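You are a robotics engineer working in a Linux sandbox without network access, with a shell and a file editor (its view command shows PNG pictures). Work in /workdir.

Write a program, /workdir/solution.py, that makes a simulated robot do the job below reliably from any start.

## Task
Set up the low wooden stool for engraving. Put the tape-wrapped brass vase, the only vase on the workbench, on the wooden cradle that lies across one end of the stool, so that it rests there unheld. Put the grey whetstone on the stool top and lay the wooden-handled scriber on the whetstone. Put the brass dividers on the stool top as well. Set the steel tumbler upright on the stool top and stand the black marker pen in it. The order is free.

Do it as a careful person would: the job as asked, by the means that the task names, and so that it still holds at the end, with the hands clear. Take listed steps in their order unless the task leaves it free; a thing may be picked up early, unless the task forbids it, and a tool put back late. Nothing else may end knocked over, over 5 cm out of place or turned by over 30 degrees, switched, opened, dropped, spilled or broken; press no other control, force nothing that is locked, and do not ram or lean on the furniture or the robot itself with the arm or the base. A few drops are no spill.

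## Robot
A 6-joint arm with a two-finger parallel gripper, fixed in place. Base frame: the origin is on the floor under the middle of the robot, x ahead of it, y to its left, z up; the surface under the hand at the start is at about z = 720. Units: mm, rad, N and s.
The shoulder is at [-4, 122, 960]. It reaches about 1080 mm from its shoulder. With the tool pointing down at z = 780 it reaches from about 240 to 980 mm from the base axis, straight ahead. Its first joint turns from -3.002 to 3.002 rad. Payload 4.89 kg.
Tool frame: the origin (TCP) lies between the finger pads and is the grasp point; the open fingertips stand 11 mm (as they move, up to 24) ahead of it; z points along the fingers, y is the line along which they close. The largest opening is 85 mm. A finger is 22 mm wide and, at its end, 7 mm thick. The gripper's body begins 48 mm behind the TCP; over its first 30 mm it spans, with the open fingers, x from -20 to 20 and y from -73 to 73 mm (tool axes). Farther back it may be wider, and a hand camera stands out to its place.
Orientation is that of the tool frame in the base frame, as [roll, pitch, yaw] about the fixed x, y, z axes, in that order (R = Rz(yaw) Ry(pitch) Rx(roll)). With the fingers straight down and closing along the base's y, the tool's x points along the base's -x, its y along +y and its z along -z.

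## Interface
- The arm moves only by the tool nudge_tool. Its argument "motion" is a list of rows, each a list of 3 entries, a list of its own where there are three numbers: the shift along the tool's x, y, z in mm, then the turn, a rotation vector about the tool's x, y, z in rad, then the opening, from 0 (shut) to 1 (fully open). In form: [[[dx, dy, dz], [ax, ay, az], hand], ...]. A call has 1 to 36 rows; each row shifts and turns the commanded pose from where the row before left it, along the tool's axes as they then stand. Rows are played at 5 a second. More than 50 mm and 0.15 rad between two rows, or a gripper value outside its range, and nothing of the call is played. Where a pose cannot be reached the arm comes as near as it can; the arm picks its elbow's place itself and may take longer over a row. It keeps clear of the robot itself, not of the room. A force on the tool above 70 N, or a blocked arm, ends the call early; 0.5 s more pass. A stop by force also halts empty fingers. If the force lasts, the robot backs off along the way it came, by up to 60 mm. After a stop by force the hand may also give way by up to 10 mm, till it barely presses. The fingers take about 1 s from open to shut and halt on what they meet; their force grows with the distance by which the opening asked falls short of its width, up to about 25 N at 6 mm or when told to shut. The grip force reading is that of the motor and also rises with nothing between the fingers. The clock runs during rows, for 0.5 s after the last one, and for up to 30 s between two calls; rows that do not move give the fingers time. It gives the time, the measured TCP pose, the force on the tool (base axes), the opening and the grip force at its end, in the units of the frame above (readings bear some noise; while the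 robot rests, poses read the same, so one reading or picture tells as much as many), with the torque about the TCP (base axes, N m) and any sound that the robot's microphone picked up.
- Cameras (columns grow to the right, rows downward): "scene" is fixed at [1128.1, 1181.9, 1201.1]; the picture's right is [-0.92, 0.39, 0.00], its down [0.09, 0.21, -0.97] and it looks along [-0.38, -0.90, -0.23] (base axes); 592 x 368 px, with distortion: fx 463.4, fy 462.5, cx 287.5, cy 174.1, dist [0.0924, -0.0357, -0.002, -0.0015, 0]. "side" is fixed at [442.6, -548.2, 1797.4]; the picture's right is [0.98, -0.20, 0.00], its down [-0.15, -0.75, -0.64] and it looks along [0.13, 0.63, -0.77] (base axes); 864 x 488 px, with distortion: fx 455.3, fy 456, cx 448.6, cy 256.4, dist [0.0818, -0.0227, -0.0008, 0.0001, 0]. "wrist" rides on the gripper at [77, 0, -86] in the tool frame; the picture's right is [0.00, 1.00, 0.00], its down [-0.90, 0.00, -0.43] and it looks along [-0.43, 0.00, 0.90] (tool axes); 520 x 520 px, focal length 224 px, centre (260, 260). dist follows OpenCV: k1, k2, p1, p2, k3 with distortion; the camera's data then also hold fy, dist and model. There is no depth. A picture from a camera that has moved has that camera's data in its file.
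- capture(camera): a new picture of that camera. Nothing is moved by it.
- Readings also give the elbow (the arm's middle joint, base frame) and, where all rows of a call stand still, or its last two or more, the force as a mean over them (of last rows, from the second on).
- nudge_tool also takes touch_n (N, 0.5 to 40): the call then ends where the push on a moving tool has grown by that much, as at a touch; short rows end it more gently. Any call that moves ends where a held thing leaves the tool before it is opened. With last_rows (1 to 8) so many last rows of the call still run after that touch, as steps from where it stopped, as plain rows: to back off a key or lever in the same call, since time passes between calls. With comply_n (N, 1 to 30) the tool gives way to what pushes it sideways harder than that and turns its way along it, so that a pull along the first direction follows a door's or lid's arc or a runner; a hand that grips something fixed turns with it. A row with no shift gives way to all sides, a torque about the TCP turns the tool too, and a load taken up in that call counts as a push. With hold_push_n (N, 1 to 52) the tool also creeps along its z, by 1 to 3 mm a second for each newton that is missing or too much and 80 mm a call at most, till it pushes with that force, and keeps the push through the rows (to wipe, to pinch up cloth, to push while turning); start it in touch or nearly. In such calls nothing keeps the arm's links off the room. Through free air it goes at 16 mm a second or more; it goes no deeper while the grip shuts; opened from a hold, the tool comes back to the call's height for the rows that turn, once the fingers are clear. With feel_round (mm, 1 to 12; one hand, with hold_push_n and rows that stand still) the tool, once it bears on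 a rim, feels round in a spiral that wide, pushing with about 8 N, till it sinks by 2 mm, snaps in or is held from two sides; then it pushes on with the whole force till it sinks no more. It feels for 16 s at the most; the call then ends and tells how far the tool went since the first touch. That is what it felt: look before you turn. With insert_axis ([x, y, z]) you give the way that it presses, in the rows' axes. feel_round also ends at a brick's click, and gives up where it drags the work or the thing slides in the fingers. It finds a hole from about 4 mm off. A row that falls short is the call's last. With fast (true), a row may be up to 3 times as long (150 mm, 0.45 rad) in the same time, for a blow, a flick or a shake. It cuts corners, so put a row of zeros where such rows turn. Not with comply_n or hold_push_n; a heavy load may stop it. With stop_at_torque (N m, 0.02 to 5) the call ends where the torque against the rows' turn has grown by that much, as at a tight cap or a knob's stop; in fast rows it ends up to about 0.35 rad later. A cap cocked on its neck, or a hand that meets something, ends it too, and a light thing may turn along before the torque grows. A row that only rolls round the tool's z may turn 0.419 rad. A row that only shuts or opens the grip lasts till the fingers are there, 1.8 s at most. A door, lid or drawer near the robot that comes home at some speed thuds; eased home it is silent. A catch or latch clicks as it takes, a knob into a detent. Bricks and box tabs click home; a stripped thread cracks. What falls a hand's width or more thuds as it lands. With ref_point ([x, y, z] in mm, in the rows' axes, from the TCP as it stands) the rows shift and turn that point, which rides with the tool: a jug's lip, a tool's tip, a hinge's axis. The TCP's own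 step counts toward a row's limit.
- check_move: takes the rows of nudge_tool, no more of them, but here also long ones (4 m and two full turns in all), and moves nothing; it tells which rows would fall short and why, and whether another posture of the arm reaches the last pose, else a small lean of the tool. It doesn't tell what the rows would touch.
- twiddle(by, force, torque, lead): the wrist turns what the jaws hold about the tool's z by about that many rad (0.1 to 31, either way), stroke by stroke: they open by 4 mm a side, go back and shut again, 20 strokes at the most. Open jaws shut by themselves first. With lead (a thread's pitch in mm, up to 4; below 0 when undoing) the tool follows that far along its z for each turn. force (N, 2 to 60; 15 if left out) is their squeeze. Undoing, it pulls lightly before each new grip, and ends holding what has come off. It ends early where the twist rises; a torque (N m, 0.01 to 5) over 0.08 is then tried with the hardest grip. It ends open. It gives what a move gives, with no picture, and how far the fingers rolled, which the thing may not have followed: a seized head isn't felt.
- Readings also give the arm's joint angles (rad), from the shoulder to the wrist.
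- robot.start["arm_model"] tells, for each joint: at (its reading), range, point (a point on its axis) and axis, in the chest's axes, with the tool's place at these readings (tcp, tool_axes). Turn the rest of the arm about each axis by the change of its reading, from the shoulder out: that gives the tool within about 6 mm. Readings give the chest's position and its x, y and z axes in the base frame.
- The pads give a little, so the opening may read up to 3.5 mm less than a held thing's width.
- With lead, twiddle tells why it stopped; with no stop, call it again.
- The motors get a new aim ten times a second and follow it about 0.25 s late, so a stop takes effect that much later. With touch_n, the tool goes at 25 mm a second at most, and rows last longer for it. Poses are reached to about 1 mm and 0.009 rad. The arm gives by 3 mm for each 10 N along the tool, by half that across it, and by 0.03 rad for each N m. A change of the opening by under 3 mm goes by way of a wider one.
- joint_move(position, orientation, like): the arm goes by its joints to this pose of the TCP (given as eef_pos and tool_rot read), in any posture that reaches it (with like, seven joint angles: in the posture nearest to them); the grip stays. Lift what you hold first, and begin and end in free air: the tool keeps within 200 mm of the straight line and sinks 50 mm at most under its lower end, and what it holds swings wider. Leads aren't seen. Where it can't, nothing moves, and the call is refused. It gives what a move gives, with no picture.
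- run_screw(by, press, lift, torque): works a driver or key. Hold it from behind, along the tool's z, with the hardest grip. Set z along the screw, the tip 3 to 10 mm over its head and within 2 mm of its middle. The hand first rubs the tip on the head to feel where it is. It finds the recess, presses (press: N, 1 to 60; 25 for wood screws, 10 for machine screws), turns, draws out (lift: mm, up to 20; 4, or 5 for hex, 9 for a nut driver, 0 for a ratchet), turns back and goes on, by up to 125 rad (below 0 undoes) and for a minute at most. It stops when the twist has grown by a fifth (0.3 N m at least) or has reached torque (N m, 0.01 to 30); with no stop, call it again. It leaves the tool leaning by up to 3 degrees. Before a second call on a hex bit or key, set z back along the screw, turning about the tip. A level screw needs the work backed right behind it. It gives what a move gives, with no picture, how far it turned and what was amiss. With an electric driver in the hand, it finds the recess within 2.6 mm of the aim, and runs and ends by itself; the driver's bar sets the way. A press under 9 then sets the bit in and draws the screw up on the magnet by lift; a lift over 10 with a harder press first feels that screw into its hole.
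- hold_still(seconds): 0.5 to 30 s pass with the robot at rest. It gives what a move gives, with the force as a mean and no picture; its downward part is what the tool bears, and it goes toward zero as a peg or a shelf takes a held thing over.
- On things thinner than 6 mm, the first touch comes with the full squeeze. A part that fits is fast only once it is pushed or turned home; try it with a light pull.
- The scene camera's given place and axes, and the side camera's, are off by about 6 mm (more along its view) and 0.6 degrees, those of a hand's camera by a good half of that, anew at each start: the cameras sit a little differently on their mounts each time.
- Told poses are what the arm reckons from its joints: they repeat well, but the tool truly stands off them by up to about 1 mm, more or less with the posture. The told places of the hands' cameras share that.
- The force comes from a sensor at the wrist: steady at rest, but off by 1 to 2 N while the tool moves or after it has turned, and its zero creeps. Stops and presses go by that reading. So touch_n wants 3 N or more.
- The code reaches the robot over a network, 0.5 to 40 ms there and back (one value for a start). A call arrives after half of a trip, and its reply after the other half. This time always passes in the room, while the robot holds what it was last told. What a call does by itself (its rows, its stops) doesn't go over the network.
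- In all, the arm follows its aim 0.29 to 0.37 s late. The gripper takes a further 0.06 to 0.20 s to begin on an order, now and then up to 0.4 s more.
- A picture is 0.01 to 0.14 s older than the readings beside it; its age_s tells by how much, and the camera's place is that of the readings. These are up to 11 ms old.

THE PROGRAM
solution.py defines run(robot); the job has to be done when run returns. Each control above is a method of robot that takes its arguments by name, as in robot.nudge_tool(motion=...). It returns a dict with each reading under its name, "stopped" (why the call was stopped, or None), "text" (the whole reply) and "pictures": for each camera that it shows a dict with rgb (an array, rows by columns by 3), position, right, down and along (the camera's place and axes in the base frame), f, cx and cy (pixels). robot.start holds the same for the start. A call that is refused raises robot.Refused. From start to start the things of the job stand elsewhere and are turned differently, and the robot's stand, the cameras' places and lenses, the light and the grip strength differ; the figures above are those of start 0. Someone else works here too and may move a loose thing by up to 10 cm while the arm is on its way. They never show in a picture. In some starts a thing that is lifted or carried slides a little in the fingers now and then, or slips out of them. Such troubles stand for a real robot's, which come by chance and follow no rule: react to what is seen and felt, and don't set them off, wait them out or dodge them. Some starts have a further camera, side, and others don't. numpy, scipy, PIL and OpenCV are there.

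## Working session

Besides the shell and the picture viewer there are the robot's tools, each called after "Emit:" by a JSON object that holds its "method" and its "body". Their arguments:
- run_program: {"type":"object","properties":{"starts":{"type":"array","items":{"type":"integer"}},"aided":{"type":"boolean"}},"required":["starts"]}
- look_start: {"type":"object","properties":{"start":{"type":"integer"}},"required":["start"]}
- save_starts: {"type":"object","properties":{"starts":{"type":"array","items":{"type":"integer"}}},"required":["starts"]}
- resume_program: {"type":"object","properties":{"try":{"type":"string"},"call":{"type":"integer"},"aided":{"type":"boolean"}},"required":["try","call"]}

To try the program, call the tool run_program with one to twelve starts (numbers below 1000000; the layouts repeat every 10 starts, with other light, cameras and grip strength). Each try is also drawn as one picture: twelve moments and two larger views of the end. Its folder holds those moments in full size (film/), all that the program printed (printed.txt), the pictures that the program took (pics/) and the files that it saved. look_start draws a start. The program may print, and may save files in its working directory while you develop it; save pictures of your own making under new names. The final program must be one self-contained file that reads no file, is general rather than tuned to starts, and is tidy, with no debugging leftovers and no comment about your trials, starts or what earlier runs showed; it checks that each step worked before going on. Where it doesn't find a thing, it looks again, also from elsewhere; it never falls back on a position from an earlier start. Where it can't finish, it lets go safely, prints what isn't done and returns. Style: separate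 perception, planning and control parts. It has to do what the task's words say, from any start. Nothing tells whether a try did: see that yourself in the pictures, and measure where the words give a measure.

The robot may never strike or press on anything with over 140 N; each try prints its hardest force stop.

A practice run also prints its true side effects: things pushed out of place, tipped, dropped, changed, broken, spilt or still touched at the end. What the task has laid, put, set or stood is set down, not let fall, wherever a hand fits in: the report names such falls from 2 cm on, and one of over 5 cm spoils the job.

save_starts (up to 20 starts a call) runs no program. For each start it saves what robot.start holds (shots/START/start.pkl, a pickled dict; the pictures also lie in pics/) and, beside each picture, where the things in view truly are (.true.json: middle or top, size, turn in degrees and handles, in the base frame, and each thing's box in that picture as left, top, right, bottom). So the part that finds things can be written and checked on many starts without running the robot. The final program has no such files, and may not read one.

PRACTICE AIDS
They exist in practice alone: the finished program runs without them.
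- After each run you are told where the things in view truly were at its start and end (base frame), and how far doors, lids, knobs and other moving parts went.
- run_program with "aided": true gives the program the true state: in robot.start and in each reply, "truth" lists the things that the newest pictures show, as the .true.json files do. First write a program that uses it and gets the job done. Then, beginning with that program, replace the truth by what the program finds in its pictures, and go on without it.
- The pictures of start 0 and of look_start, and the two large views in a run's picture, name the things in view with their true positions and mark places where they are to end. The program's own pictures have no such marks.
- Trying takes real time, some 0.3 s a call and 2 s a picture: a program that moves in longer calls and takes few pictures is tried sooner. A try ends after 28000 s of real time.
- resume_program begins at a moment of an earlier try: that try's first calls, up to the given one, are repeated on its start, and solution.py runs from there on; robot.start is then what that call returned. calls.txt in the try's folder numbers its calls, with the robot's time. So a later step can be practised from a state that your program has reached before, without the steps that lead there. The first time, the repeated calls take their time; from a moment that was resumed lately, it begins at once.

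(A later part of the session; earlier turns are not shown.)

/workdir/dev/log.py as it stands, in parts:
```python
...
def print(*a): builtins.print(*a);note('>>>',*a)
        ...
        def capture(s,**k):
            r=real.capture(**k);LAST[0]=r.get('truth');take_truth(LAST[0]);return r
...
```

```bash
cd /workdir && cat src/a_model.py src/c_plan.py | cut -c1-130 | head -c 29000
```

```text
"""Set up the engraver's stool: vase on the cradle; whetstone, scriber, dividers, tumbler and pen on the top.

Parts: shapes and frames, perception, planning, control, and the job itself.
Units are mm, rad, N and s. Poses are 4 x 4 matrices in the robot's base frame.
"""
import contextlib
import itertools
from dataclasses import dataclass, field, replace

import cv2
import numpy as np
from scipy.optimize import least_squares
from scipy.spatial.transform import Rotation, Slerp

# ======================================================================================
# Frames and shapes
# ======================================================================================

UP = np.array([0.0, 0.0, 1.0])


def unit(v):
    return v / np.maximum(np.linalg.norm(v, axis=-1, keepdims=True), 1e-9)


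def wrap(angle):
    return (angle + np.pi) % (2 * np.pi) - np.pi


def in_batches(function, items, size):
    """A function's values for a long array, worked out part by part so that little memory is needed."""
    return np.concatenate([np.zeros(0), *(function(items[k:k + size]) for k in range(0, len(items), size))])


def shift(x=0.0, y=0.0, z=0.0):
    pose = np.eye(4)
    pose[:3, 3] = x, y, z
    return pose


def turn(axis, angle):
    """Rotation about 'x', 'y' or 'z'; an array of angles gives a stack of poses."""
    i, j = {"x": (1, 2), "y": (2, 0), "z": (0, 1)}[axis]
    pose = np.tile(np.eye(4), np.shape(angle) + (1, 1))
    pose[..., i, i] = pose[..., j, j] = np.cos(angle)
    pose[..., j, i] = np.sin(angle)
    pose[..., i, j] = -np.sin(angle)
    return pose


def twist(vector):
    """Pose from a shift and a rotation vector."""
    pose = shift(*vector[:3])
    pose[:3, :3] = Rotation.from_rotvec(vector[3:]).as_matrix()
    return pose


def inverse(pose):
    return np.linalg.inv(pose)


def apply(pose, points):
    """Points (n, 3) carried by one pose, or by each of a stack of poses."""
    return points @ np.swapaxes(pose[..., :3, :3], -1, -2) + pose[..., None, :3, 3]


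def heading(pose):
    return np.arctan2(pose[..., 1, 0], pose[..., 0, 0])


def roll_pitch_yaw(pose):
    yaw = heading(pose)
    rest = turn("z", -yaw) @ pose
    return [float(np.arctan2(-rest[1, 2], rest[1, 1])), float(np.arctan2(-rest[2, 0], rest[0, 0])), float(yaw)]


def distance(a, b):
    return float(np.linalg.norm(a[:3, 3] - b[:3, 3]))


class Box:
    def __init__(self, x, y, z):
        self.low, self.high = np.array([x, y, z], float).T

    def distance(self, points):
        excess = np.maximum(self.low - points, points - self.high)
        return np.linalg.norm(np.maximum(excess, 0), axis=-1) + np.minimum(excess.max(-1), 0)

    def corners(self):
        return np.array(list(itertools.product(*zip(self.low, self.high))))

    def hull(self):
        counts = np.ceil((self.high - self.low) / 30).astype(int) + 1
        return np.array(list(itertools.product(*map(np.linspace, self.low, self.high, counts))))


class Lathe:
    """A body of revolution about z, from (height, radius) pairs."""

    def __init__(self, profile):
        self.height, self.radii = np.array(profile, float).T

    def radius(self, height):
        return np.interp(height, self.height, self.radii)

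    def distance(self, points):
        r, h = np.hypot(points[..., 0], points[..., 1]), points[..., 2]
        outline = [(self.height[0], 0.0), *zip(self.height, self.radii), (self.height[-1], 0.0)]
        nearest = np.full(r.shape, np.inf)
        for (h0, r0), (h1, r1) in zip(outline, outline[1:]):
            t = np.clip(((h - h0) * (h1 - h0) + (r - r0) * (r1 - r0)) / ((h1 - h0) ** 2 + (r1 - r0) ** 2), 0, 1)
            nearest = np.minimum(nearest, np.hypot(h - h0 - t * (h1 - h0), r - r0 - t * (r1 - r0)))
        inside = (h > self.height[0]) & (h < self.height[-1]) & (r < self.radius(h))
        return np.where(inside, -nearest, nearest)

    def rings(self, heights, count):
        angle = np.arange(count) * 2 * np.pi / count
        r = self.radius(heights)[:, None]
        return np.stack(np.broadcast_arrays(r * np.cos(angle), r * np.sin(angle), heights[:, None]), -1)

    def hull(self):
        return self.rings(np.linspace(self.height[0], self.height[-1], 7), 10).reshape(-1, 3)


BENCH_HEIGHT = 720.0
STOOL_HEIGHT = 255.0
STOOL_HALF = (225.0, 116.5)
RAIL_HEIGHT = 38.0

VASE = Lathe([(0, 55.5), (7, 53), (15, 48), (28, 30), (42, 22), (55, 16), (70, 13.5), (100, 13.5), (112, 20.5),
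              (130, 36.5), (145, 48), (160, 55), (175, 60), (190, 59), (205, 56), (228, 45.5), (238, 34), (250, 25),
              (260, 17), (273, 18.5)])
TUMBLER = Lathe([(0, 31.5), (122, 41.2)])
TUMBLER_FLOOR = 7.0
PEN_HALF, PEN_RADIUS = 53.5, 7.5

# Stool: origin amid its top, x towards the cradle. Cradle: origin amid the gap, level with the rails' tops.
# Vase and tumbler: origin amid the foot. The rest: origin in the middle, x along it, to its point or cap.
SHAPES = {
    "stool": Box((-225, 225), (-116.5, 116.5), (-STOOL_HEIGHT, 0)),
    "cradle": Box((-62, 62), (-138, 138), (-RAIL_HEIGHT, 0)),
    "vase": VASE,
    "tumbler": TUMBLER,
    "whetstone": Box((-49, 49), (-26, 26), (-12.5, 12.5)),
    "scriber": Box((-64, 64), (-6.5, 6.5), (-6, 6)),
    "dividers": Box((-108, 108), (-13, 13), (-4, 4)),
    "pen": Box((-PEN_HALF, PEN_HALF), (-PEN_RADIUS, PEN_RADIUS), (-PEN_RADIUS, PEN_RADIUS)),
}
STOOL_PARTS = [Box((-225, 225), (-116.5, 116.5), (-27, 0)),            # top
               Box((-194, 194), (-100, 100), (-74, -27)),              # aprons
               Box((-194, -148), (-100, 100), (-STOOL_HEIGHT, -74)),   # pairs of legs
               Box((148, 194), (-100, 100), (-STOOL_HEIGHT, -74))]
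REST_HEIGHT = {"vase": 0.0, "tumbler": 0.0, "whetstone": 12.5, "scriber": 6.0, "dividers": 4.0, "pen": PEN_RADIUS}


def middle(name, pose):
    return pose[:3, 3] + pose[:3, 2] * {"vase": 136.0, "tumbler": 61.0}.get(name, 0.0)


def displacement(name, first, second):
    """How far a thing's outline moves from one pose to the other, on average."""
    hull = SHAPES[name].hull()
    return float(np.linalg.norm(apply(first, hull) - apply(second, hull), axis=1).mean())


@dataclass
class World:
    """What is known of the bench."""
    bench: float = BENCH_HEIGHT
    poses: dict = field(default_factory=dict)
    clutter: list = field(default_factory=list)  # as (shape, pose) pairs
    spots: list = field(default_factory=list)    # places where the bench is bare, as things were found standing there

    def solids(self, names):
        """Those of these things that have been found, as (shape, pose) pairs."""
        return [(shape, pose) for name, pose in self.poses.items() if name in names
                for shape in (STOOL_PARTS if name == "stool" else [SHAPES[name]])]


class Setback(Exception):
    """A step did not work out; it may be tried again."""


class NoWay(Setback):
    """No clear way was found, so nothing has moved."""


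class Slip(Setback):
    """The held thing has left the fingers."""


# ======================================================================================
# Planning
# ======================================================================================

SHOULDER = np.array([60.0, 0.0, 960.0])
UPPER_ARM, FOREARM, WRIST_SIDE, WRIST_AHEAD, WRIST_TO_TCP = 425.0, 392.0, 134.0, 100.0, 242.0
JOINT_LOW = np.array([-2.8, -1.3, 0.3, -1.05, 0.2, -2.95])  # the swing's limits hold for its size
JOINT_HIGH = np.array([2.8, 1.8, 2.72, 4.6, 2.88, 2.95])
FLANGE = turn("x", -np.pi / 2) @ turn("z", np.pi)
FINGERS_DOWN = turn("y", np.pi)
FULL_OPENING = 85.0
OWN_MARGIN = 28.0  # the arm keeps this far from itself and its stand
STAND = [(Box((-130, 157), (-220, 128), (0, 797)), np.eye(4)),
         (Lathe([(797, 76), (900, 62), (1030, 62)]), shift(*SHOULDER[:2])),
         (Lathe([(797, 30), (2000, 30)]), shift(-95, -172))]


def arm_frames(joints):
    """Poses of shoulder, elbow, the two wrist joints and the tool, for joint angles (..., 6)."""
    pan, lift, bend, pitch, swing, roll = np.moveaxis(joints, -1, 0)
    shoulder = shift(*SHOULDER) @ turn("z", pan) @ turn("y", lift)
    elbow = shoulder @ shift(z=UPPER_ARM) @ turn("y", bend)
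    wrist = elbow @ shift(z=FOREARM) @ turn("y", -pitch)
    knuckle = wrist @ shift(WRIST_AHEAD, WRIST_SIDE) @ turn("x", -swing)
    return shoulder, elbow, wrist, knuckle, knuckle @ FLANGE @ turn("z", roll) @ shift(z=WRIST_TO_TCP)


def solve_joints(tools, flipped):
    """Joint angles for tool poses, elbow up, and whether each is in reach.

    The unflipped wrist suits a hand that points down; the flipped one holds a level hand low over the bench.
    """
    centre = tools[..., :3, 3] - WRIST_TO_TCP * tools[..., :3, 2] - SHOULDER
    span = np.maximum(np.hypot(centre[..., 0], centre[..., 1]), WRIST_SIDE)
    pan = wrap(np.arctan2(centre[..., 1], centre[..., 0]) - np.arcsin(WRIST_SIDE / span))
    local = turn("z", -pan) @ tools
    swing = np.arccos(np.clip(local[..., 1, 2], -1, 1))
    slope = np.arctan2(-local[..., 0, 2], -local[..., 2, 2]) + np.pi * flipped
    side = -1 if flipped else 1
    out = np.sqrt(span ** 2 - WRIST_SIDE ** 2) - WRIST_AHEAD * np.cos(slope)
    rise = centre[..., 2] + WRIST_AHEAD * np.sin(slope)
    bend = np.arccos(np.clip((out ** 2 + rise ** 2 - UPPER_ARM ** 2 - FOREARM ** 2) / (2 * UPPER_ARM * FOREARM), -1, 1))
    lift = np.arctan2(out, rise) - np.arctan2(FOREARM * np.sin(bend), UPPER_ARM + FOREARM * np.cos(bend))
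    pitch = wrap(lift + bend - slope - 1.8) + 1.8
    roll = heading(inverse(turn("y", slope) @ turn("x", -side * swing) @ FLANGE) @ local)
    joints = np.stack([pan, lift, bend, pitch, swing, roll], -1)
    reached = (span > WRIST_SIDE + 25) & ((joints > JOINT_LOW) & (joints < JOINT_HIGH)).all(-1)
    return joints * (1, 1, 1, 1, side, 1), reached


def balls(start, end, radius, count):
    """A link as a row of spheres (x, y, z, radius)."""
    return np.c_[np.linspace(start, end, count), np.full(count, radius)]


def fingertip_reach(opening):
    """How far the fingertips stand ahead of the TCP."""
    return np.sqrt(57.15 ** 2 - (opening / 2 - 6) ** 2) - 33.15


def finger_balls(opening):
    tip, side = fingertip_reach(opening), opening / 2
    parts = []
    for x, y in itertools.product((-1, 1), repeat=2):
        parts += [balls((7 * x, (side + 4) * y, tip - 4), (7 * x, (side + 7) * y, tip - 38), 4.5, 5),
                  balls((8 * x, (side + 23) * y, tip - 49), (8 * x, (57 + 0.1 * side) * y, tip - 96), 9, 4)]
    return np.vstack(parts)


def hand_outline(opening):
    """Corners, in the tool frame, of the parts of the hand that its camera sees."""
    tip, side = fingertip_reach(opening), opening / 2
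    palm = Box((-22, 22), (-75, 75), (-110, -60)).corners()
    finger = Box((-11, 11), (side, side + 9), (tip - 45, tip)).corners()
    links = np.r_[Box((-18, 18), (side + 1, side + 26), (tip - 60, tip - 40)).corners(),
                  Box((-18, 18), (15, 75), (-90, -64)).corners()]
    return [palm] + [part * (1, mirror, 1) for part in (finger, links) for mirror in (1, -1)]


UPPER_ARM_BALLS = np.vstack([balls((0, 138, 0), (0, 138, UPPER_ARM), 56, 8),
                             balls((0, 0, UPPER_ARM), (0, 70, UPPER_ARM), 60, 2)])
ELBOW_GUARD = balls((0, 0, UPPER_ARM), (0, 150, UPPER_ARM), 95, 3)  # a wide berth, as it passes over tall things
FOREARM_BALLS = balls((0, 7, 60), (0, 7, FOREARM), 44, 8)
WRIST_BALLS = np.vstack([balls((0, -20, 0), (0, 100, 0), 44, 4),
                         balls((-20, WRIST_SIDE, 0), (70, WRIST_SIDE, 0), 44, 3)])
WRIST_CAPS = balls((0, -21, 0), (-21, WRIST_SIDE, 0), 54, 2)  # these take in the rims of the housings' flat ends
HAND_CAP = np.array([(0, 0, -258, 52.0)])
HAND_BALLS = np.vstack([balls((0, 0, -262), (0, 0, -135), 43, 5), balls((0, -22, -68), (0, 22, -68), 20, 3),
                        balls((0, -24, -95), (0, 24, -95), 22, 3), balls((26, 0, -114), (-26, 0, -114), 14, 2),
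                        balls((55, 0, -116), (66, 0, -110), 8, 2), balls((83, -7, -101), (83, 7, -101), 18, 2),
                        *(balls((-47, y, -114), (-47, y, -95), 11, 2) for y in (-8, 8))])


def carried(frames, spheres):
    """Spheres placed by a stack of frames: (poses, spheres, 4)."""
    centres = apply(frames, spheres[:, :3])
    return np.concatenate([centres, np.broadcast_to(spheres[:, 3:], centres.shape[:-1] + (1,))], -1)


def gap_to(solids, spheres, floor=-np.inf):
    """Least distance, for each pose, from its spheres to the solids and to a level floor."""
    gap = (spheres[..., 2] - spheres[..., 3]).min(-1) - floor
    for shape, pose in solids:
        gap = np.minimum(gap, (shape.distance(apply(inverse(pose), spheres[..., :3])) - spheres[..., 3]).min(-1))
    return gap


def gap_between(first, second):
    apart = np.linalg.norm(first[:, :, None, :3] - second[:, None, :, :3], axis=-1)
    return (apart - first[:, :, None, 3] - second[:, None, :, 3]).min((1, 2))


@dataclass
class Hold:
    """A thing in the hand: its pose in the tool frame, and whether it has to stay upright."""
    name: str
    pose: np.ndarray
    upright: bool = False
    seated: bool = False

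    def settled(self, width):
        """The hold as the opening shows it: a vase that has sunk onto the fingers swings its foot towards the palm."""
        caged = self.name == "vase" and self.pose[2, 3] < -15
        if caged and width > 33.5 and not self.seated:
            return replace(self, pose=shift(z=-11) @ self.pose, seated=True)
        return self

    def sag(self, width):
        """How far the thing can have sunk: until it is as wide as the fingers now stand apart."""
        if self.name not in SAG:
            return 0.0
        depths = np.arange(SAG[self.name])
        fits = 2 * SHAPES[self.name].radius(inverse(self.pose)[2, 3] + depths) < width + 4.5
        return float(np.cumprod(fits).sum())


SAG = {"vase": 30.0, "tumbler": 50.0}  # how far a standing thing may sink in the fingers until it is seated


def hold_of(name, pose, tool):
    return Hold(name, inverse(tool) @ pose, upright=name in SAG and pose[2, 2] > 0.9)


@dataclass
class Space:
    """The room that the robot has, with a given wrist posture, opening and load."""
    world: World
    flipped: bool
    opening: float
    hold: Hold = None
    touching: tuple = None  # what fingers and load may meet; if given, they may meet the bench too

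    def __post_init__(self):
        self.fingers = finger_balls(self.opening)
        if self.hold:
            hull = SHAPES[self.hold.name].hull()
            if self.hold.name in SAG:
                hull = np.r_[hull, hull[hull[:, 2] == 0] - SAG[self.hold.name] * UP]
            self.fingers = np.vstack([self.fingers, np.c_[apply(self.hold.pose, hull), np.zeros(len(hull))]])

    def solids(self, without=()):
        return self.world.solids(set(SHAPES) - {*without, self.hold and self.hold.name}) + self.world.clutter

    def room(self, tools):
        """Clearance at each tool pose; far below zero where the pose is out of reach."""
        joints, reached = solve_joints(tools, self.flipped)
        room = np.full(len(tools), -1000.0)
        room[reached] = in_batches(self.room_at, joints[reached], 200)
        return room

    def room_at(self, joints):
        shoulder, elbow, wrist, _, tool = arm_frames(joints)
        upper, fore = carried(shoulder, UPPER_ARM_BALLS), carried(elbow, FOREARM_BALLS)
        caps = carried(shoulder, ELBOW_GUARD), carried(wrist, WRIST_CAPS), carried(tool, HAND_CAP)
        wrist, hand, fingers = carried(wrist, WRIST_BALLS), carried(tool, HAND_BALLS), carried(tool, self.fingers)
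        outer = np.concatenate([wrist, hand, fingers], 1)
        own = np.min([gap_to(STAND, outer), gap_to(STAND[2:], upper), gap_between(outer, upper[:, :8]),
                      gap_between(outer[:, len(WRIST_BALLS) + 3:], fore) + 12], 0)
        body = gap_to(self.solids(), np.concatenate([upper, fore, wrist, hand, *caps], 1), self.world.bench)
        if self.touching is None:
            tips = gap_to(self.solids(), fingers, self.world.bench)
        else:
            tips = gap_to(self.solids(self.touching), fingers) + 4
        return np.min([4 * (own - OWN_MARGIN), body, tips], 0)


def straight(start, end, count=None):
    """Tool poses on the straight way from one pose to another."""
    rotations = Rotation.from_matrix([start[:3, :3], end[:3, :3]])
    count = count or 2 + int(max(distance(start, end) / 12, (rotations[0].inv() * rotations[1]).magnitude() / 0.04))
    poses = np.tile(np.eye(4), (count, 1, 1))
    poses[:, :3, :3] = Slerp([0, 1], rotations)(np.linspace(0, 1, count)).as_matrix()
    poses[:, :3, 3] = np.linspace(start[:3, 3], end[:3, 3], count)
    return poses


def sweep(space, start, end):
    """Tool poses from start to end: all joints move evenly, or, with an upright load, the hand only yaws."""
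    first, last = solve_joints(np.array([start, end]), space.flipped)[0]
    count = 3 + int(np.abs(last - first) @ (40, 35, 25, 20, 12, 12))
    poses = arm_frames(np.linspace(first, last, count))[-1]
    if space.hold and space.hold.upright:
        wrists = apply(poses, -WRIST_TO_TCP * UP[None])[:, 0]
        by_joints = np.unwrap(heading(poses @ inverse(start)))[-1]
        yaw = by_joints + wrap(heading(end @ inverse(start)) - by_joints)
        poses = turn("z", np.linspace(0, yaw, count)) @ straight(start, turn("z", -yaw) @ end, count)
        poses[:, :3, 3] = wrists + WRIST_TO_TCP * poses[:, :3, 2]
    return poses


def passable(space, poses, margin):
    """Whether a leg keeps the margin (or, near its ends, the room that they have) and no joint jumps."""
    joints, reached = solve_joints(poses, space.flipped)
    if not reached.all() or np.abs(np.diff(joints, axis=0)).max() > 0.35:
        return False
    first, last = space.room_at(joints[[0, -1]])
    way = np.r_[0, np.cumsum(np.linalg.norm(np.diff(poses[:, :3, 3], axis=0), axis=1))]
    needed = np.minimum(margin, np.minimum(first + 0.1 * way, last + 0.1 * (way[-1] - way)) - 3)
    return all((space.room_at(joints[::stride]) >= needed[::stride]).all() for stride in (9, 1))


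def sidestep(space, pose, length, margin):
    """A free pose that far back or aside, with a clear way to it and the most room above it; or None."""
    sides = [-unit(pose[:3, 2] * (1, 1, 0)), *turn("z", SPINS[::3])[:, :3, 0]]
    columns = np.array([[shift(*length * side + height * UP) @ pose for height in (0, 60, 120, 180)] for side in sides])
    room = np.minimum(space.room(columns.reshape(-1, 4, 4)), margin).reshape(len(sides), -1)
    for k in np.argsort(-room.sum(1), kind="stable"):
        if room[k, 0] > 5 and passable(space, straight(pose, columns[k, 0]), margin):
            return columns[k, 0]
    return None


def exits(space, pose, margin):
    """Ways from a pose into the open, as lists of poses: straight up or, from under something, aside and then up."""
    options = [[pose]]
    for aside in (0, 90, 180, 270):
        out = sidestep(space, pose, aside, margin) if aside else pose
        if out is None:
            break
        for height in (40, 90, 150, 210, 270, 330, 400, 480):
            higher = shift(z=height) @ out
            if not passable(space, straight(out, higher), margin):
                break
            if space.room(higher[None])[0] >= margin:
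                options.append([pose, out, higher])
        if options[-1][-1][2, 3] > min(pose[2, 3] + 140, space.world.bench + STOOL_HEIGHT):
            break
    return options


def route(space, start, goal, detours=100, margin=25.0):
    """Legs (stacks of tool poses) of a short clear way from start to goal, or None."""
    def length(pair):
        return sum(distance(way[0], way[-1]) for way in pair) + 3 * max(way[-1][2, 3] for way in pair)

    def legs(leaving, middle, arriving):
        before, after = ([straight(*ends) for ends in zip(way, way[1:])] for way in (leaving, arriving[::-1]))
        return [leg for leg in (*before, *middle, *after) if not np.allclose(leg[0], leg[-1], atol=1e-3)]

    for direct in (sweep(space, start, goal), straight(start, goal))[:1 + (distance(start, goal) < 150)]:
        if passable(space, direct, margin):
            return [direct]
    pairs = sorted(itertools.product(exits(space, start, margin), exits(space, goal, margin)), key=length)
    for leaving, arriving in pairs[1:]:
        middle = sweep(space, leaving[-1], arriving[-1])
        if passable(space, middle, margin):
            return legs(leaving, [middle], arriving)
    chance = np.random.default_rng(0)
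    for attempt in range(detours):
        leaving, arriving = pairs[chance.integers(len(pairs))]
        between = sweep(space, leaving[-1], arriving[-1])
        via = between[int(len(between) * chance.uniform(0.2, 0.8))].copy()
        via[:3, :3] = turn("z", chance.normal(0, 0.5))[:3, :3] @ via[:3, :3]
        via[:3, 3] += chance.normal((0, 0, 60), 50 + attempt)
        if space.room(via[None])[0] >= margin:
            middle = [sweep(space, leaving[-1], via), sweep(space, via, arriving[-1])]
            if all(passable(space, leg, margin) for leg in middle):
                return legs(leaving, middle, arriving)
    return None


@dataclass
class Crossing:
    """A move by the joints that swings the level hand through the wrist's straight position, into its other posture."""
    joints: np.ndarray


def crossings(flipped):
    """Joint angles (place, step, 6) along such swings, at places all round."""
    places = itertools.product(np.arange(-1.2, 1.3, 0.2), (-0.1, 0.15, 0.4), (1.0, 1.3, 1.6, 1.9))
    pan, lift, bend = np.array(list(places)).T
    swings = np.linspace(0.4, -0.4, 7) * (-1 if flipped else 1)
    columns = pan[:, None], lift[:, None], bend[:, None], (lift + bend - np.pi / 2)[:, None], swings, 0.0
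    return np.stack(np.broadcast_arrays(*columns), -1)


def journey(space, start, goal, flipped, detours=100):
    """A clear way from start, in the space's wrist posture, to goal in the given one; or None."""
    if flipped == space.flipped:
        return route(space, start, goal, detours)
    beyond = replace(space, flipped=flipped)
    swings = crossings(space.flipped)
    ends = arm_frames(swings[:, [0, -1]])[-1]
    first, last = solve_joints(start, space.flipped)[0], solve_joints(goal, flipped)[0]
    cost = travel(first, swings[:, 0]) + travel(swings[:, -1], last) + 0.02 * ends[:, 0, 2, 3]
    clear = (k for k in np.argsort(cost) if space.room_at(swings[k]).min() > 45)
    for k in itertools.islice(clear, 6):
        before = route(space, start, ends[k, 0], detours // 3)
        after = None if before is None else route(beyond, ends[k, 1], goal, detours // 3)
        if after is not None:
            return [*before, Crossing(swings[k, -1]), *after]
    return None


def travel(joints, others):
    """A cost for the way that the joints have to go."""
    return np.abs(joints - others) @ (6, 4, 4, 3, 3, 3)


def first_journey(space, start, ends):
    """The first of these (tool pose, flipped) ends that can be got to, by its index, and the way there."""
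    for detours, count in ((0, 10), (100, 4)):
        for index, end in enumerate(ends[:count]):
            way = journey(space, start, *end, detours)
            if way is not None:
                return index, way
    raise NoWay("no clear way for the arm")
```

```bash
cd /workdir && ls runs/040_start158/pics | tr '\n' ' '; echo; ls runs/040_start158/film; cat dev/log.py; cat dev/rp.py
```

```text
000_scene.json 000_scene.png 000_side.json 000_side.png 000_wrist.json 000_wrist.png 002_wrist.json 002_wrist.png 005_wrist.json 005_wrist.png 007_wrist.json 007_wrist.png 009_wrist.json 009_wrist.png 012_wrist.json 012_wrist.png 014_wrist.json 014_wrist.png 017_wrist.json 017_wrist.png 019_wrist.json 019_wrist.png 022_wrist.json 022_wrist.png 024_wrist.json 024_wrist.png 027_wrist.json 027_wrist.png 030_wrist.json 030_wrist.png 032_wrist.json 032_wrist.png 035_wrist.json 035_wrist.png 037_wrist.json 037_wrist.png 040_wrist.json 040_wrist.png 061_wrist.json 061_wrist.png 063_wrist.json 063_wrist.png 066_wrist.json 066_wrist.png 068_wrist.json 068_wrist.png 071_wrist.json 071_wrist.png 080_wrist.json 080_wrist.png 082_wrist.json 082_wrist.png 085_wrist.json 085_wrist.png 091_wrist.json 091_wrist.png 098_wrist.json 098_wrist.png 100_wrist.json 100_wrist.png 102_wrist.json 102_wrist.png 105_wrist.json 105_wrist.png 107_wrist.json 107_wrist.png 115_wrist.json 115_wrist.png 122_wrist.json 122_wrist.png 124_wrist.json 124_wrist.png 127_wrist.json 127_wrist.png 129_wrist.json 129_wrist.png 131_wrist.json 131_wrist.png 141_wrist.json 141_wrist.png 147_wrist.json 147_wrist.png 150_wrist.json 150_wrist.png 152_wrist.json 152_wrist.png 154_wrist.json 154_wrist.png 159_wrist.json 159_wrist.png 166_wrist.json 166_wrist.png 175_wrist.json 175_wrist.png 177_wrist.json 177_wrist.png 179_wrist.json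 179_wrist.png 182_wrist.json 182_wrist.png 184_wrist.json 184_wrist.png 193_wrist.json 193_wrist.png 199_wrist.json 199_wrist.png 201_wrist.json 201_wrist.png 
00_0s.png
01_18s.png
02_62s.png
03_92s.png
04_113s.png
05_139s.png
06_169s.png
07_208s.png
08_249s.png
09_296s.png
10_356s.png
11_420s.png


# ---------------- development log (not part of the final program) ----------------
import builtins, pickle, time, traceback
np.set_printoptions(precision=1,suppress=True,linewidth=220)
OUT=open('out.txt','w');LOG=[];TRUTH={};T0=time.time();CTX=[''];LAST=[None]
def note(*a): builtins.print(*a,file=OUT,flush=True)
def print(*a): builtins.print(*a);note('>>>',*a)
KEYS={'vase':'brass vase','tumbler':'tumbler','stool':'stool top','cradle':'vase cradle','whetstone':'whetstone','scriber':'scriber','dividers':'brass dividers','pen':'marker pen'}
def take_truth(things):
    for t in things or ():
        for n,k in KEYS.items():
            if k in t['name']:
                c=np.array(t.get('centre',t.get('top')),float);y=np.radians(t.get('yaw',0))
                if n=='stool': c=(shift(*c)@turn('z',y-np.pi/2)@shift(66))[:3,3]
                if n=='cradle': c=(shift(*c)@turn('z',y-np.pi/2)@shift(-21,-2,19))[:3,3]
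                if n in TRUTH and np.linalg.norm(TRUTH[n][0]-c)>6 and n not in CTX[0]: note('      !! truth moved',n,TRUTH[n][0],c,'tilt',t.get('tilt'))
                TRUTH[n]=(c,t.get('yaw'),t.get('tilt'))
def vs(n,P):
    if P is None: return 'None'
    m=middle(n,P);s=f'{m} up {P[2,2]:.1f}'
    if n in TRUTH:
        d=m-TRUTH[n][0];s+=f' err {d} tilt {TRUTH[n][2]}'+(' BAD' if np.linalg.norm(d)>9 and n!='pen' or np.linalg.norm(d)>18 else '')
    return s
def wrapm(cls,name,after):
    f=getattr(cls,name)
    def g(self,*a,**k):
        t=time.time()
        try: r=f(self,*a,**k)
        except Setback as e:
            if name in('go','play'): note(f'    {name} raised',e,self.tool[:3,3],'w',self.width)
            raise
        after(self,r,time.time()-t,*a,**k);return r
    setattr(cls,name,g)
def _pic(self,r,t):
    LOG.append(dict(r[0],cam='wrist',tag=f'{len(LOG)}',tool=self.tool,truth=LAST[0],width=self.width,in_sight=r[1]))
    if self.hold and self.hold.name in TRUTH: note('    in hand off',middle(self.hold.name,self.tool@self.hold.pose)-TRUTH[self.hold.name][0],'tilt',TRUTH[self.hold.name][2],'w',self.width)
wrapm(Arm,'picture',_pic)
SC=[]
wrapm(Finder,'scan',lambda s,r,t,*a:SC.append(r.score))
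wrapm(Finder,'find',lambda s,r,t,c,rad,*a:note(f'    find {s.name} pic{len(LOG)-1} n{len(s.views)} r{rad:.0f} score {r.score:.2f}',vs(s.name,r.pose),f'{t:.0f}s'))
wrapm(Finder,'track',lambda s,r,t:note(f'    track {s.name} pic{len(LOG)-1} n{len(s.views)} near {SC[-2]:.2f} far {SC[-1]:.2f}',vs(s.name,r)))
wrapm(Arm,'feel',lambda s,r,t,g,*a,**k:note('    feel',r,'off',s.tool[:3,3]-g[:3,3],'F',s.state['wrist_force'],'w',s.width))
wrapm(Arm,'grip',lambda s,r,t,o:note('    grip',o,'->',r,'at',s.tool[:3,3]))
wrapm(Arm,'go',lambda s,r,t,w,e:note('    go',r,s.tool[:3,3],'z',s.tool[:3,2],'flip' if s.flipped else '',f"t{s.state['t']:.0f} {t:.0f}s") if s.hold or t>8 or r else None)
wrapm(Arm,'play',lambda s,r,t,p,**k:note('    STOP',r,s.tool[:3,3]) if r and 'touch_n' not in k else None)
wrapm(Arm,'play',lambda s,r,t,p,**k:print('LEANT',[l for l in s.state['text'].splitlines() if 'leant' in l],s.joints) if 'leant' in s.state['text'] else None)
wrapm(Job,'approach',lambda s,r,t,n:note('    grasp cost',r.cost,'open',r.opening,'z',s.arm.tool[:3,2],'q',s.arm.joints,f'{t:.0f}s'))
_attempt=Job.attempt
def attempt(self,name):
    CTX[0]='';note(f"== {name} try {self.tries[name]+1} t{self.arm.state['t']:.0f} real {time.time()-T0:.0f}");_attempt(self,name)
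Job.attempt=attempt
_take=Job.take
def take(self,name,g): CTX[0]=name;return _take(self,name,g)
Job.take=take
_init=Job.__init__
def init(self,robot): _init(self,robot);JOB.append(self)
JOB=[];Job.__init__=init
_run=run
def run(robot):
    take_truth(robot.start.get('truth'))
    class Spy:
        def __getattr__(s,k): return getattr(real,k)
        def capture(s,**k):
            r=real.capture(**k);LAST[0]=r.get('truth');take_truth(LAST[0]);return r
    real=robot;robot=Spy()
    try: _run(robot)
    except Exception: print(traceback.format_exc()[-900:])
    c=JOB[0].lookout.calibration;note('end real',round(time.time()-T0),'t',JOB[0].arm.state['t'],{n:middle(n,p) for n,p in JOB[0].world.poses.items()})
    for d in LOG: d['rgb']=cv2.imencode('.png',d['rgb'])[1]
    pickle.dump((LOG,c.mount,c.white,JOB[0].world.poses),open('log2.pkl','wb'))
"""Replay helpers: a run's wrist pictures as views."""
import sys,time,json,glob,pickle,os
exec(open(sys.argv[1]).read())
from PIL import Image
np.set_printoptions(precision=2,suppress=True,linewidth=220)
def shots_of(run):
    out={}
    for f in sorted(glob.glob(f'runs/{run}/pics/*_wrist.png'))[1:]:
        out[int(f.split('/')[-1][:3])]=f
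    return out
def load(f):
    p=json.load(open(f[:-3]+'json'));p['rgb']=np.array(Image.open(f).convert('RGB'))
    T=camera_pose(p)@inverse(CAMERA_ON_TOOL)
    return p,[apply(T,x) for x in hand_outline(85.)]
def calib(run,n=20):
    c=Calibration();path=f'/workdir/tmp/cal_{run}.pkl'
    if os.path.exists(path): c.mount,c.white=pickle.load(open(path,'rb'));return c
    for f in list(shots_of(run).values())[:n]: c.add(load(f)[0])
    c.solve();pickle.dump((c.mount,c.white),open(path,'wb'));return c
def view(f,c): p,s=load(f);return View(p,c,s)
```

View /workdir/runs/040_start158/film.png

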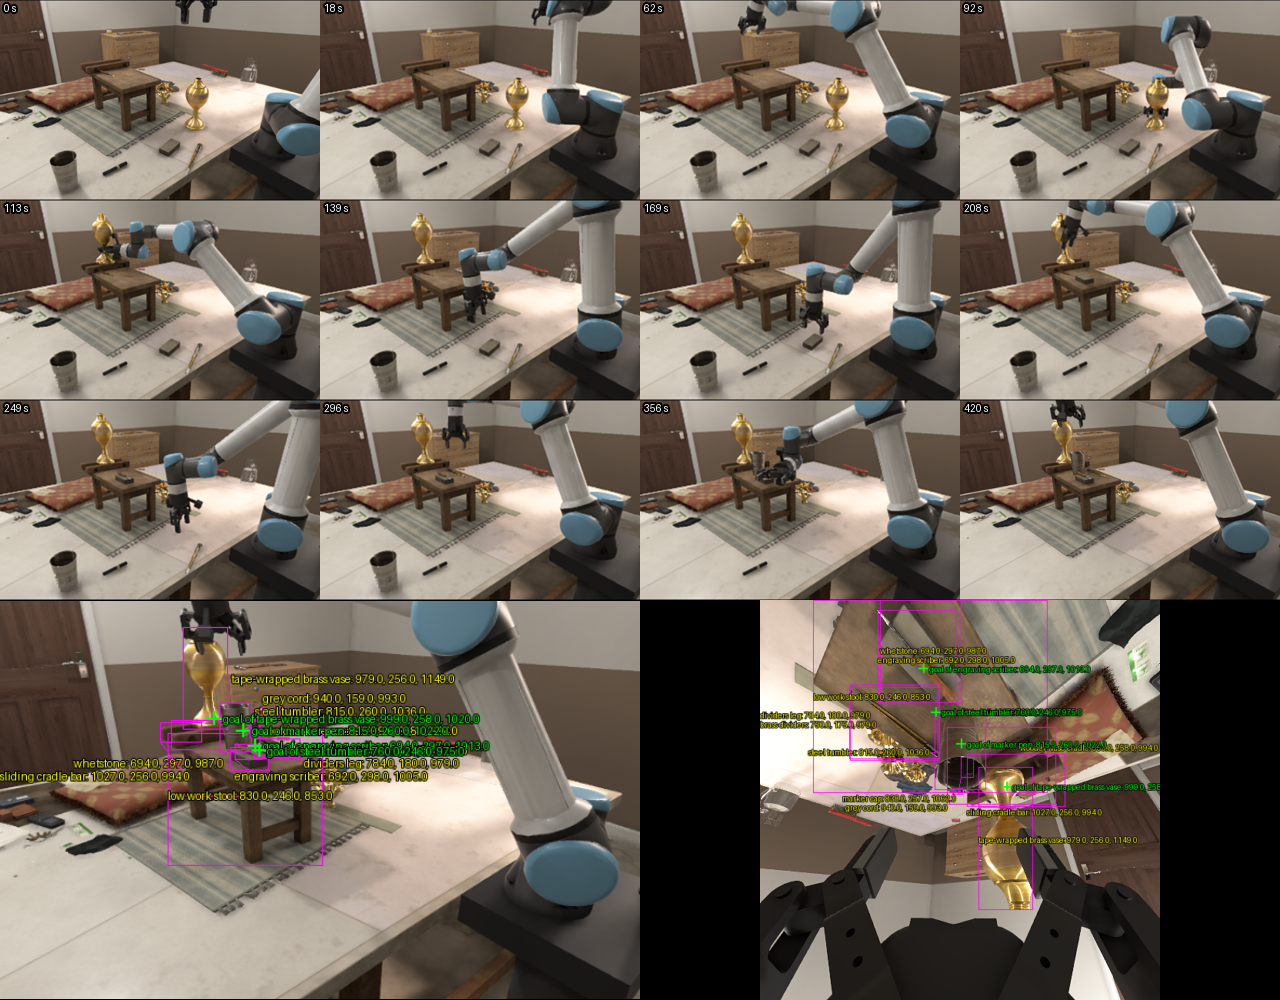

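```bash
cd /workdir && cat > solution.py <<'EOF'
def run(robot):
    print(robot.start["text"][:900])
    for cam in ("scene", "side", "wrist"):
        try:
            r = robot.capture(camera=cam)
        except Exception as e:
            print(cam, e)
    for t in r.get("truth") or ():
        if "whet" in t["name"] or "divid" in t["name"]:
            print(t)
EOF
```

```text
(no output)
```

Emit:
{"method": "resume_program", "body": {"try": "040_start158", "call": 56, "aided": true}}

```text
start 158: the program ran to its end; ended at 151 s after 3 calls; force stops 0; side effects: whetstone is still touched; picture: runs/041_start158/film.png
truly, at the start (base frame, mm): tape-wrapped brass vase middle [452.0, 11.0, 856.0], turned 45.0 degrees; wooden vase cradle middle [999.0, 258.0, 994.0], turned 90.0 degrees; whetstone middle [380.0, 261.0, 732.0], turned -166.0 degrees; stool top top [760.0, 246.0, 975.0], turned 90.0 degrees; engraving scriber middle [853.0, 312.0, 980.0], turned -170.0 degrees; brass dividers middle [269.0, 222.0, 724.0], turned 115.0 degrees; steel tumbler middle [455.0, 687.0, 781.0], turned 38.0 degrees; marker pen middle [419.0, 523.0, 728.0], turned -180.0 degrees
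truly, at the end (base frame, mm): tape-wrapped brass vase middle [979.0, 256.0, 1149.0], turned -51.0 degrees; wooden vase cradle middle [999.0, 258.0, 994.0], turned 90.0 degrees; whetstone middle [416.0, 223.0, 732.0], turned -167.0 degrees; stool top top [760.0, 246.0, 975.0], turned 90.0 degrees; engraving scriber middle [853.0, 312.0, 980.0], turned -170.0 degrees; brass dividers middle [269.0, 222.0, 724.0], turned 115.0 degrees; steel tumbler middle [455.0, 687.0, 781.0], turned 38.0 degrees; marker pen middle [419.0, 523.0, 728.0], turned -180.0 degrees; dividers leg middle [288.0, 192.0, 724.0], turned to 0.0 degrees (shut 0.0, open 70.0); marker cap middle [419.0, 484.0, 728.0], turned 180.0 degrees
truly, parts that move: dividers leg turns from 0 (shut) to 70 (open) degrees: 0 at the start, 0 to 0 on the way, 0 at the end; sliding cradle bar slides from 0 (shut) to 35 (open) mm: -0 at the start, -0 to -0 on the way, 0 at the end
t: 150.9
eef_pos: [379.5, 261.8, 756.5]
tool_rot: [3.138, 0.0, 1.824]
wrist_force: [-0.3, -0.4, 0.9]
moment: [0.02, 0.03, -0.01]
width: 82.5
grip_force: 0.3
joint angles: [0.356, 0.339, 0.0, 2.414, 2.756, 1.571, 1.674]
elbow: [189.8, 56.0, 1361.1]
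joints allow a turn about the tool's z of: [1.396, -4.712]
chest position: [-0.1, -0.1, 959.9]
chest axes: [[1.0, 0.0, 0.0001], [0.0, 1.0, 0.0], [-0.0001, 0.0, 1.0]]
stopped in row 12: the force on the tool changed by as much as was asked; the commanded pose now lies on the row's line, as far along as the tool got
{'name': 'whetstone', 'centre': [416.0, 223.0, 732.0], 'size': [52.0, 98.0, 25.0], 'yaw': -167.0, 'tilt': 0, 'foot_top_z': [720.0, 745.0]}
{'name': 'brass dividers', 'centre': [269.0, 222.0, 724.0], 'size': [217.0, 23.0, 8.0], 'yaw': 115.0, 'tilt': 0, 'foot_top_z': [720.0, 728.0]}
{'name': 'dividers leg', 'centre': [288.0, 192.0, 724.0], 'moves': 'turns', 'axis': [0.0, 0.0, -1.0], 'pivot': [311.0, 134.0, 719.0], 'now': 0.0, 'shut_open': [0.0, 70.0]}
```

```bash
cd /workdir && cat > solution.py <<'EOF'
def run(robot):
    print(robot.start["text"][:400])
    for cam in ("scene", "wrist"):
        r = robot.capture(camera=cam)
    for t in r.get("truth") or ():
        if "tumbler" in t["name"]:
            print(t)
EOF
cat src/b_find.py | head -230; sed -n 1,160p src/b_look.py | grep -n "LOOKS" -A28 | head -70
```

```text
CONVINCING = {"stool": 0.35, "cradle": 0.33, "vase": 0.27, "tumbler": 0.28, "whetstone": 0.42, "scriber": 0.42,
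              "dividers": 0.28, "pen": 0.36}  # scores from which a sighting is believed


@dataclass
class Sighting:
    score: float = 0.0
    pose: np.ndarray = None


class Finder:
    """Looks for one thing in some views, by how well its outline meets edges and encloses its colours."""
    CASTS = (0.0, 0.06, -0.06)  # a lamp or a window can tint one part of the bench

    def __init__(self, world, name, views):
        self.world, self.name, self.views = world, name, views
        self.cast, self.likenesses, self.horizons = 0.0, {}, {}

    def likeness(self, view, material):
        if (view, material) not in self.likenesses:
            self.likenesses[view, material] = view.likeness(material, self.cast)
        return self.likenesses[view, material]

    def horizon(self, view, level):
        """How far the view sees towards things that rest at that level."""
        raised = level > self.world.bench + STOOL_HEIGHT / 2
        if (view, raised) not in self.horizons:
            names = {"vase", "tumbler", *(() if raised else ("stool", "cradle"))} - {self.name}
            self.horizons[view, raised] = view.horizon(self.world.solids(names))
        return self.horizons[view, raised]

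    def in_sight(self, view, points, level):
        """Pixels of camera-frame points, and what each is worth: nothing if hidden, and less from afar."""
        pixels, reach = view.pixels(points), np.linalg.norm(points, axis=-1)
        visible = (sample(self.horizon(view, level), pixels) > reach) & (points[:, 2] > 25)
        return pixels, visible * np.minimum(1, (300 / reach) ** 2)

    def promise(self, look, spots):
        """How much of the thing's main colour shows close round each spot, and not farther out."""
        height, *radii = look.rings
        rings = np.array([(*corner, height) for radius in radii for corner in disc(radius)[::7][:5]])
        points = np.float32(spots[:, None] + rings).reshape(-1, 3)
        total, seen = np.zeros((2, len(points)))
        for view in self.views:
            pixels, worth = self.in_sight(view, apply(np.float32(inverse(view.pose)), points), spots[0, 2])
            total += worth * sample(self.likeness(view, look.parts[0].material), pixels)
            seen += worth
        inner, outer = (total.reshape(-1, 2, 5).sum(-1) / (seen.reshape(-1, 2, 5).sum(-1) + 0.5)).T
        return inner * (1 - 0.8 * outer)

    def fit(self, view, part, pixels, across, ranges, rough):
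        """At each pixel of a part's outline: how well an edge runs along it, with the part's colour on its inside."""
        edges, likeness, (x, y) = sample(view.edges[rough], pixels), self.likeness(view, part.material), across.T
        edge = edges[:, 0] * (x ** 2 - y ** 2) + edges[:, 1] * 2 * x * y
        outward = across * (part.depth * view.focus / np.maximum(ranges, 25))
        colour = sample(likeness, pixels - outward) - sample(likeness, pixels + outward)
        return (edge + colour) / 2

    def match(self, look, stands, rough=False):
        """Scores, up to about 1, for these stands (x, y, z, heading). A part counts as far as a view shows it."""
        poses, stride = stand_poses(look, stands), 3 if rough else 1
        total, seen, shown = np.zeros((3, len(look.parts), len(stands)))
        for view in self.views:
            cameras = np.float32(inverse(view.pose) @ poses)
            ahead = np.flatnonzero(np.abs(cameras[:, :2, 3]).max(1) < 1.2 * cameras[:, 2, 3] + look.rings[0] + 100)
            for k, part in enumerate(look.parts):
                numbers, points, normals = part.outline(cameras[ahead], stride)
                pixels, worth = self.in_sight(view, points, stands[0, 2])
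                across = unit(normals[:, :2])
                fit, owners = worth * self.fit(view, part, pixels, across, points[:, 2:], rough), ahead[numbers]
                merit, weight, visible, count = (np.bincount(owners, values, len(stands))
                                                 for values in (fit, worth, worth > 0, None))
                if look.balance:
                    surplus = fit - worth * (merit / (weight + 1e-6))[owners]
                    lopsided = np.hypot(*(np.bincount(owners, surplus * side, len(stands)) for side in across.T))
                    merit = merit - look.balance * lopsided
                total[k] += merit
                seen[k] += weight
                shown[k] = np.maximum(shown[k], visible / (0.9 * count + 0.1))
        doubt = np.array([0.1 * part.length / stride for part in look.parts])
        return look.weights @ (np.minimum(1, shown) * total / (seen + doubt[:, None]))

    def climb(self, look, stands, scales, rough):
        """The stands moved uphill in steps of these sizes, with their scores."""
        lever = np.abs(look.parts[0].points).max() + 15
        steps, turns = (0, -1, 1), (0, -1, 1) if len(look.turns) > 1 else (0,)
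        moves = np.array([(x, y, 0, by / lever) for x, y, by in itertools.product(steps, steps, turns)])
        for scale in scales:
            options = stands[:, None] + scale * moves
            scores = self.match(look, options.reshape(-1, 4), rough).reshape(options.shape[:2])
            stands = options[np.arange(len(options)), scores.argmax(1)]
        return stands, scores.max(1)

    def scan(self, look, spots):
        """The best sighting of one look on spots of one level."""
        promise = in_batches(lambda batch: self.promise(look, batch), spots, 5000)
        spots = spots[[k for k in np.argsort(-promise)[:min(1500, 50000 // len(look.turns))] if promise[k] > 0.1]]
        if not len(spots):
            return Sighting()
        stands = np.c_[np.repeat(spots, len(look.turns), 0), np.tile(look.turns, len(spots))]
        scores = in_batches(lambda batch: self.match(look, batch, rough=True), stands, 2000)
        stands = distinct(stands, scores, 20, 2.5 * look.step)
        stands, scores = self.climb(look, stands, look.step * np.array([0.5, 0.5, 0.25]), rough=True)
        stands, scores = self.climb(look, distinct(stands, scores, 8, 4), (2, 1.5, 1), rough=False)
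        if len(look.turns) > 1:
            stands = variants(look, stands[scores.argmax()])
            stands = distinct(stands, self.match(look, stands), 4, 4)
            stands, scores = self.climb(look, stands, (2, 1.5, 1), rough=False)
        lifts = stands[scores.argmax()] + np.outer((0, 2.5, 5), (0, 0, 1, 0))
        stands, scores = self.climb(look, lifts, (1.5, 1, 1, 0.6, 0.4), rough=False)
        return Sighting(scores.max(), stand_poses(look, stands[scores.argmax()]))

    def spots(self, look, centre, radius):
        """A grid of places round the centre: on the topmost surface that is there, and on the bench under the stool."""
        line = look.step * np.arange(-(radius // look.step), radius // look.step + 1)
        grid = np.stack(np.meshgrid(line, line, 0.0, indexing="ij"), -1).reshape(-1, 3)
        spots = grid[np.hypot(grid[:, 0], grid[:, 1]) <= radius] + (*centre[:2], 0)
        spots[:, 2] = ground(self.world, self.name, spots + 2000 * UP)
        beneath = spots[spots[:, 2] > self.world.bench + STOOL_HEIGHT / 2] * (1, 1, 0) + self.world.bench * UP
        return spots if self.name == "cradle" else np.r_[spots, beneath]

    def sightings(self, centre, radius, ruled_out):
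        """The best sighting for each way of resting and each surface."""
        for look in LOOKS[self.name]:
            spots = self.spots(look, centre, radius)
            for place in ruled_out:
                spots = spots[np.hypot(*(spots - place)[:, :2].T) > 70]
            yield from (self.scan(look, spots[spots[:, 2] == level]) for level in np.unique(spots[:, 2]))

    def find(self, centre, radius, ruled_out=()):
        """The best sighting within that radius of a place; while it is in doubt, other lights are supposed."""
        best = Sighting()
        for cast in self.CASTS:
            self.cast, self.likenesses = cast, {}
            best = max([best, *self.sightings(centre, radius, ruled_out)], key=lambda sighting: sighting.score)
            if best.score > 1.1 * CONVINCING[self.name]:
                break
        return best

    def track(self):
        """The thing's pose if it shows where it is believed to be, or clearly shows close by; else None."""
        believed = self.world.poses[self.name]
        look = max(LOOKS[self.name], key=lambda look: look.rest[2, :3] @ believed[2, :3])
        spot = (believed @ inverse(look.rest))[:3, 3]
        level = ground(self.world, self.name, spot[None])[0]
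        grids = (self.spots(look, spot, radius) for radius in (12, 140))
        near, far = (self.scan(look, spots[spots[:, 2] == level]) for spots in grids)
        if far.score > max(CONVINCING[self.name], near.score + 0.08):
            return far.pose
        return near.pose if near.score > 0.85 * CONVINCING[self.name] else None


def aligned(name, pose, direction):
    """Of the poses in which a thing looks the same, the one whose x is nearest to that direction."""
    if name in ("stool", "cradle", "whetstone") and pose[:3, 0] @ direction < 0:
        return shift(*pose[:3, 3]) @ turn("z", np.pi) @ shift(*-pose[:3, 3]) @ pose
    return pose


def stand_poses(look, stands):
    poses = turn("z", stands[..., 3])
    poses[..., :3, 3] = stands[..., :3]
    return poses @ look.rest


def variants(look, stand):
    """The stand slid along the thing's length, either way round: such poses look much alike."""
    slides = np.array([turn("z", flip) @ shift(by) for flip in (0, np.pi) for by in range(-40, 41, 2)])
    frames = stand_poses(look, stand) @ inverse(look.rest) @ slides
    return np.c_[frames[:, :3, 3], heading(frames)]


def distinct(stands, scores, count, apart):
    """The best stands that differ from all better ones by their place or their heading."""
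    stands, chosen = stands[np.argsort(-scores)[:200 * count]], []
    while len(stands) and len(chosen) < count:
        chosen.append(stands[0])
        off = stands - stands[0]
        stands = stands[(np.hypot(off[:, 0], off[:, 1]) > apart) | (np.abs(wrap(off[:, 3])) > 0.6)]
    return np.array(chosen)


def ground(world, name, spots):
    """The height of the surface on which that thing would come to rest from each spot."""
    levels = np.full(len(spots), world.bench)
    supports = {"stool": (), "cradle": ("stool",), "scriber": ("stool", "cradle", "whetstone")}
    for support in supports.get(name, ("stool", "cradle")):
        if support in world.poses:
            pose, shape = world.poses[support], SHAPES[support]
            local = apply(inverse(pose), spots * (1, 1, 0) + pose[2, 3] * UP)
            over = (np.abs(local) <= np.maximum(shape.high, 1)).all(1)
            covered = over & (spots[:, 2] > pose[2, 3] - STOOL_HEIGHT / 2)
            levels[covered] = np.maximum(levels[covered], apply(pose, shape.corners())[:, 2].max())
    return levels


def other_brassware(world, views, cell=12.0):
    """Boxes, as (shape, pose), round whatever else stands on the bench and looks like brass from all sides."""
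    line, heights = np.arange(-1200, 1200, cell), world.bench + np.arange(24, 200, cell)
    grid = np.float32(np.stack(np.meshgrid(line, line, heights, indexing="ij"), -1))
    points, solids = grid.reshape(-1, 3), [(SHAPES[name], pose) for name, pose in world.poses.items()]
    left, votes = np.arange(len(points)), np.zeros(len(points))
    for view in views:
        local = apply(np.float32(inverse(view.pose)), points[left])
        pixels = view.pixels(local)
        seen = (sample(view.horizon(solids), pixels) > np.linalg.norm(local, axis=-1)) & (local[:, 2] > 25)
        brass = cv2.morphologyEx(np.float32(view.likeness("brass") > 0.6), cv2.MORPH_CLOSE, np.ones((13, 13)))
        votes[left] += seen
        left = left[~seen | (sample(brass, pixels) > 0)]
    left = left[votes[left] >= 3]
    for shape, pose in solids:
        left = left[shape.distance(apply(inverse(pose), points[left])) > 25]
    filled = np.isin(np.arange(len(points)), left).reshape(grid.shape[:3])
    count, labels = cv2.connectedComponents(np.uint8(filled.any(-1)))
    boxes = []
    for lump in (grid[filled & (labels == label)[..., None]] for label in range(1, count)):
        if len(lump) >= 40:
            centre, size, angle = cv2.minAreaRect(lump[:, :2].copy())
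            x, y = np.array(size) / 2 + cell
            box = Box((-x, x), (-y, y), (world.bench, lump[:, 2].max() + cell))
            boxes.append((box, shift(*centre) @ turn("z", np.radians(angle))))
    return boxes


146:LOOKS = {
147-    "stool": [Look(shift(z=STOOL_HEIGHT), [STOOL_TOP], (1,), (STOOL_HEIGHT, 60, 280), 20, headings(30, np.pi))],
148-    "cradle": [Look(shift(z=RAIL_HEIGHT), RAILS, (0.5, 0.5), (RAIL_HEIGHT, 48, 160), 8, headings(30, np.pi))],
149-    "vase": [Look(np.eye(4), VASE_PARTS, (0.8, 0.2), (190, 35, 100), 8, headings(1)),
150-             Look(VASE_LYING, VASE_PARTS, (0.8, 0.2), (59, 30, 100), 12, headings(30))],
151-    "tumbler": [Look(np.eye(4), [TUMBLER_MOUTH, TUMBLER_SIDE], (0.5, 0.5), (122, 30, 55), 6, headings(1)),
152-                Look(TUMBLER_LYING, [*TUMBLER_GRAIN, TUMBLER_SIDE, TUMBLER_MOUTH], (0.9, 0.7, 0.4, 0.2),
153-                     (60, 15, 90), 9, headings(24), 0.7),
154-                Look(TUMBLER_INVERTED, [TUMBLER_SIDE, TUMBLER_FOOT], (0.5, 0.5), (70, 24, 75), 6, headings(1), 0.5)],
155-    "whetstone": [stone_look(0, 52, 25, 1), stone_look(np.pi / 2, 25, 52, 0.82)],  # on edge it is like any stripe
156-    "scriber": [Look(shift(25, 0, 6), SCRIBER_PARTS, (0.5, 0.25, 0.25), (6, 3, 25), 4, headings(48))],
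157-    "dividers": [Look(shift(z=4), DIVIDERS_PARTS, (0.5, 0.25, 0.25), (6, 5, 25), 4, headings(60))],
158-    "pen": [Look(shift(8, 0, PEN_RADIUS), PEN_PARTS, (0.43, 0.285, 0.285), (PEN_RADIUS, 3, 25), 4, headings(36))],
159-}
160-
```

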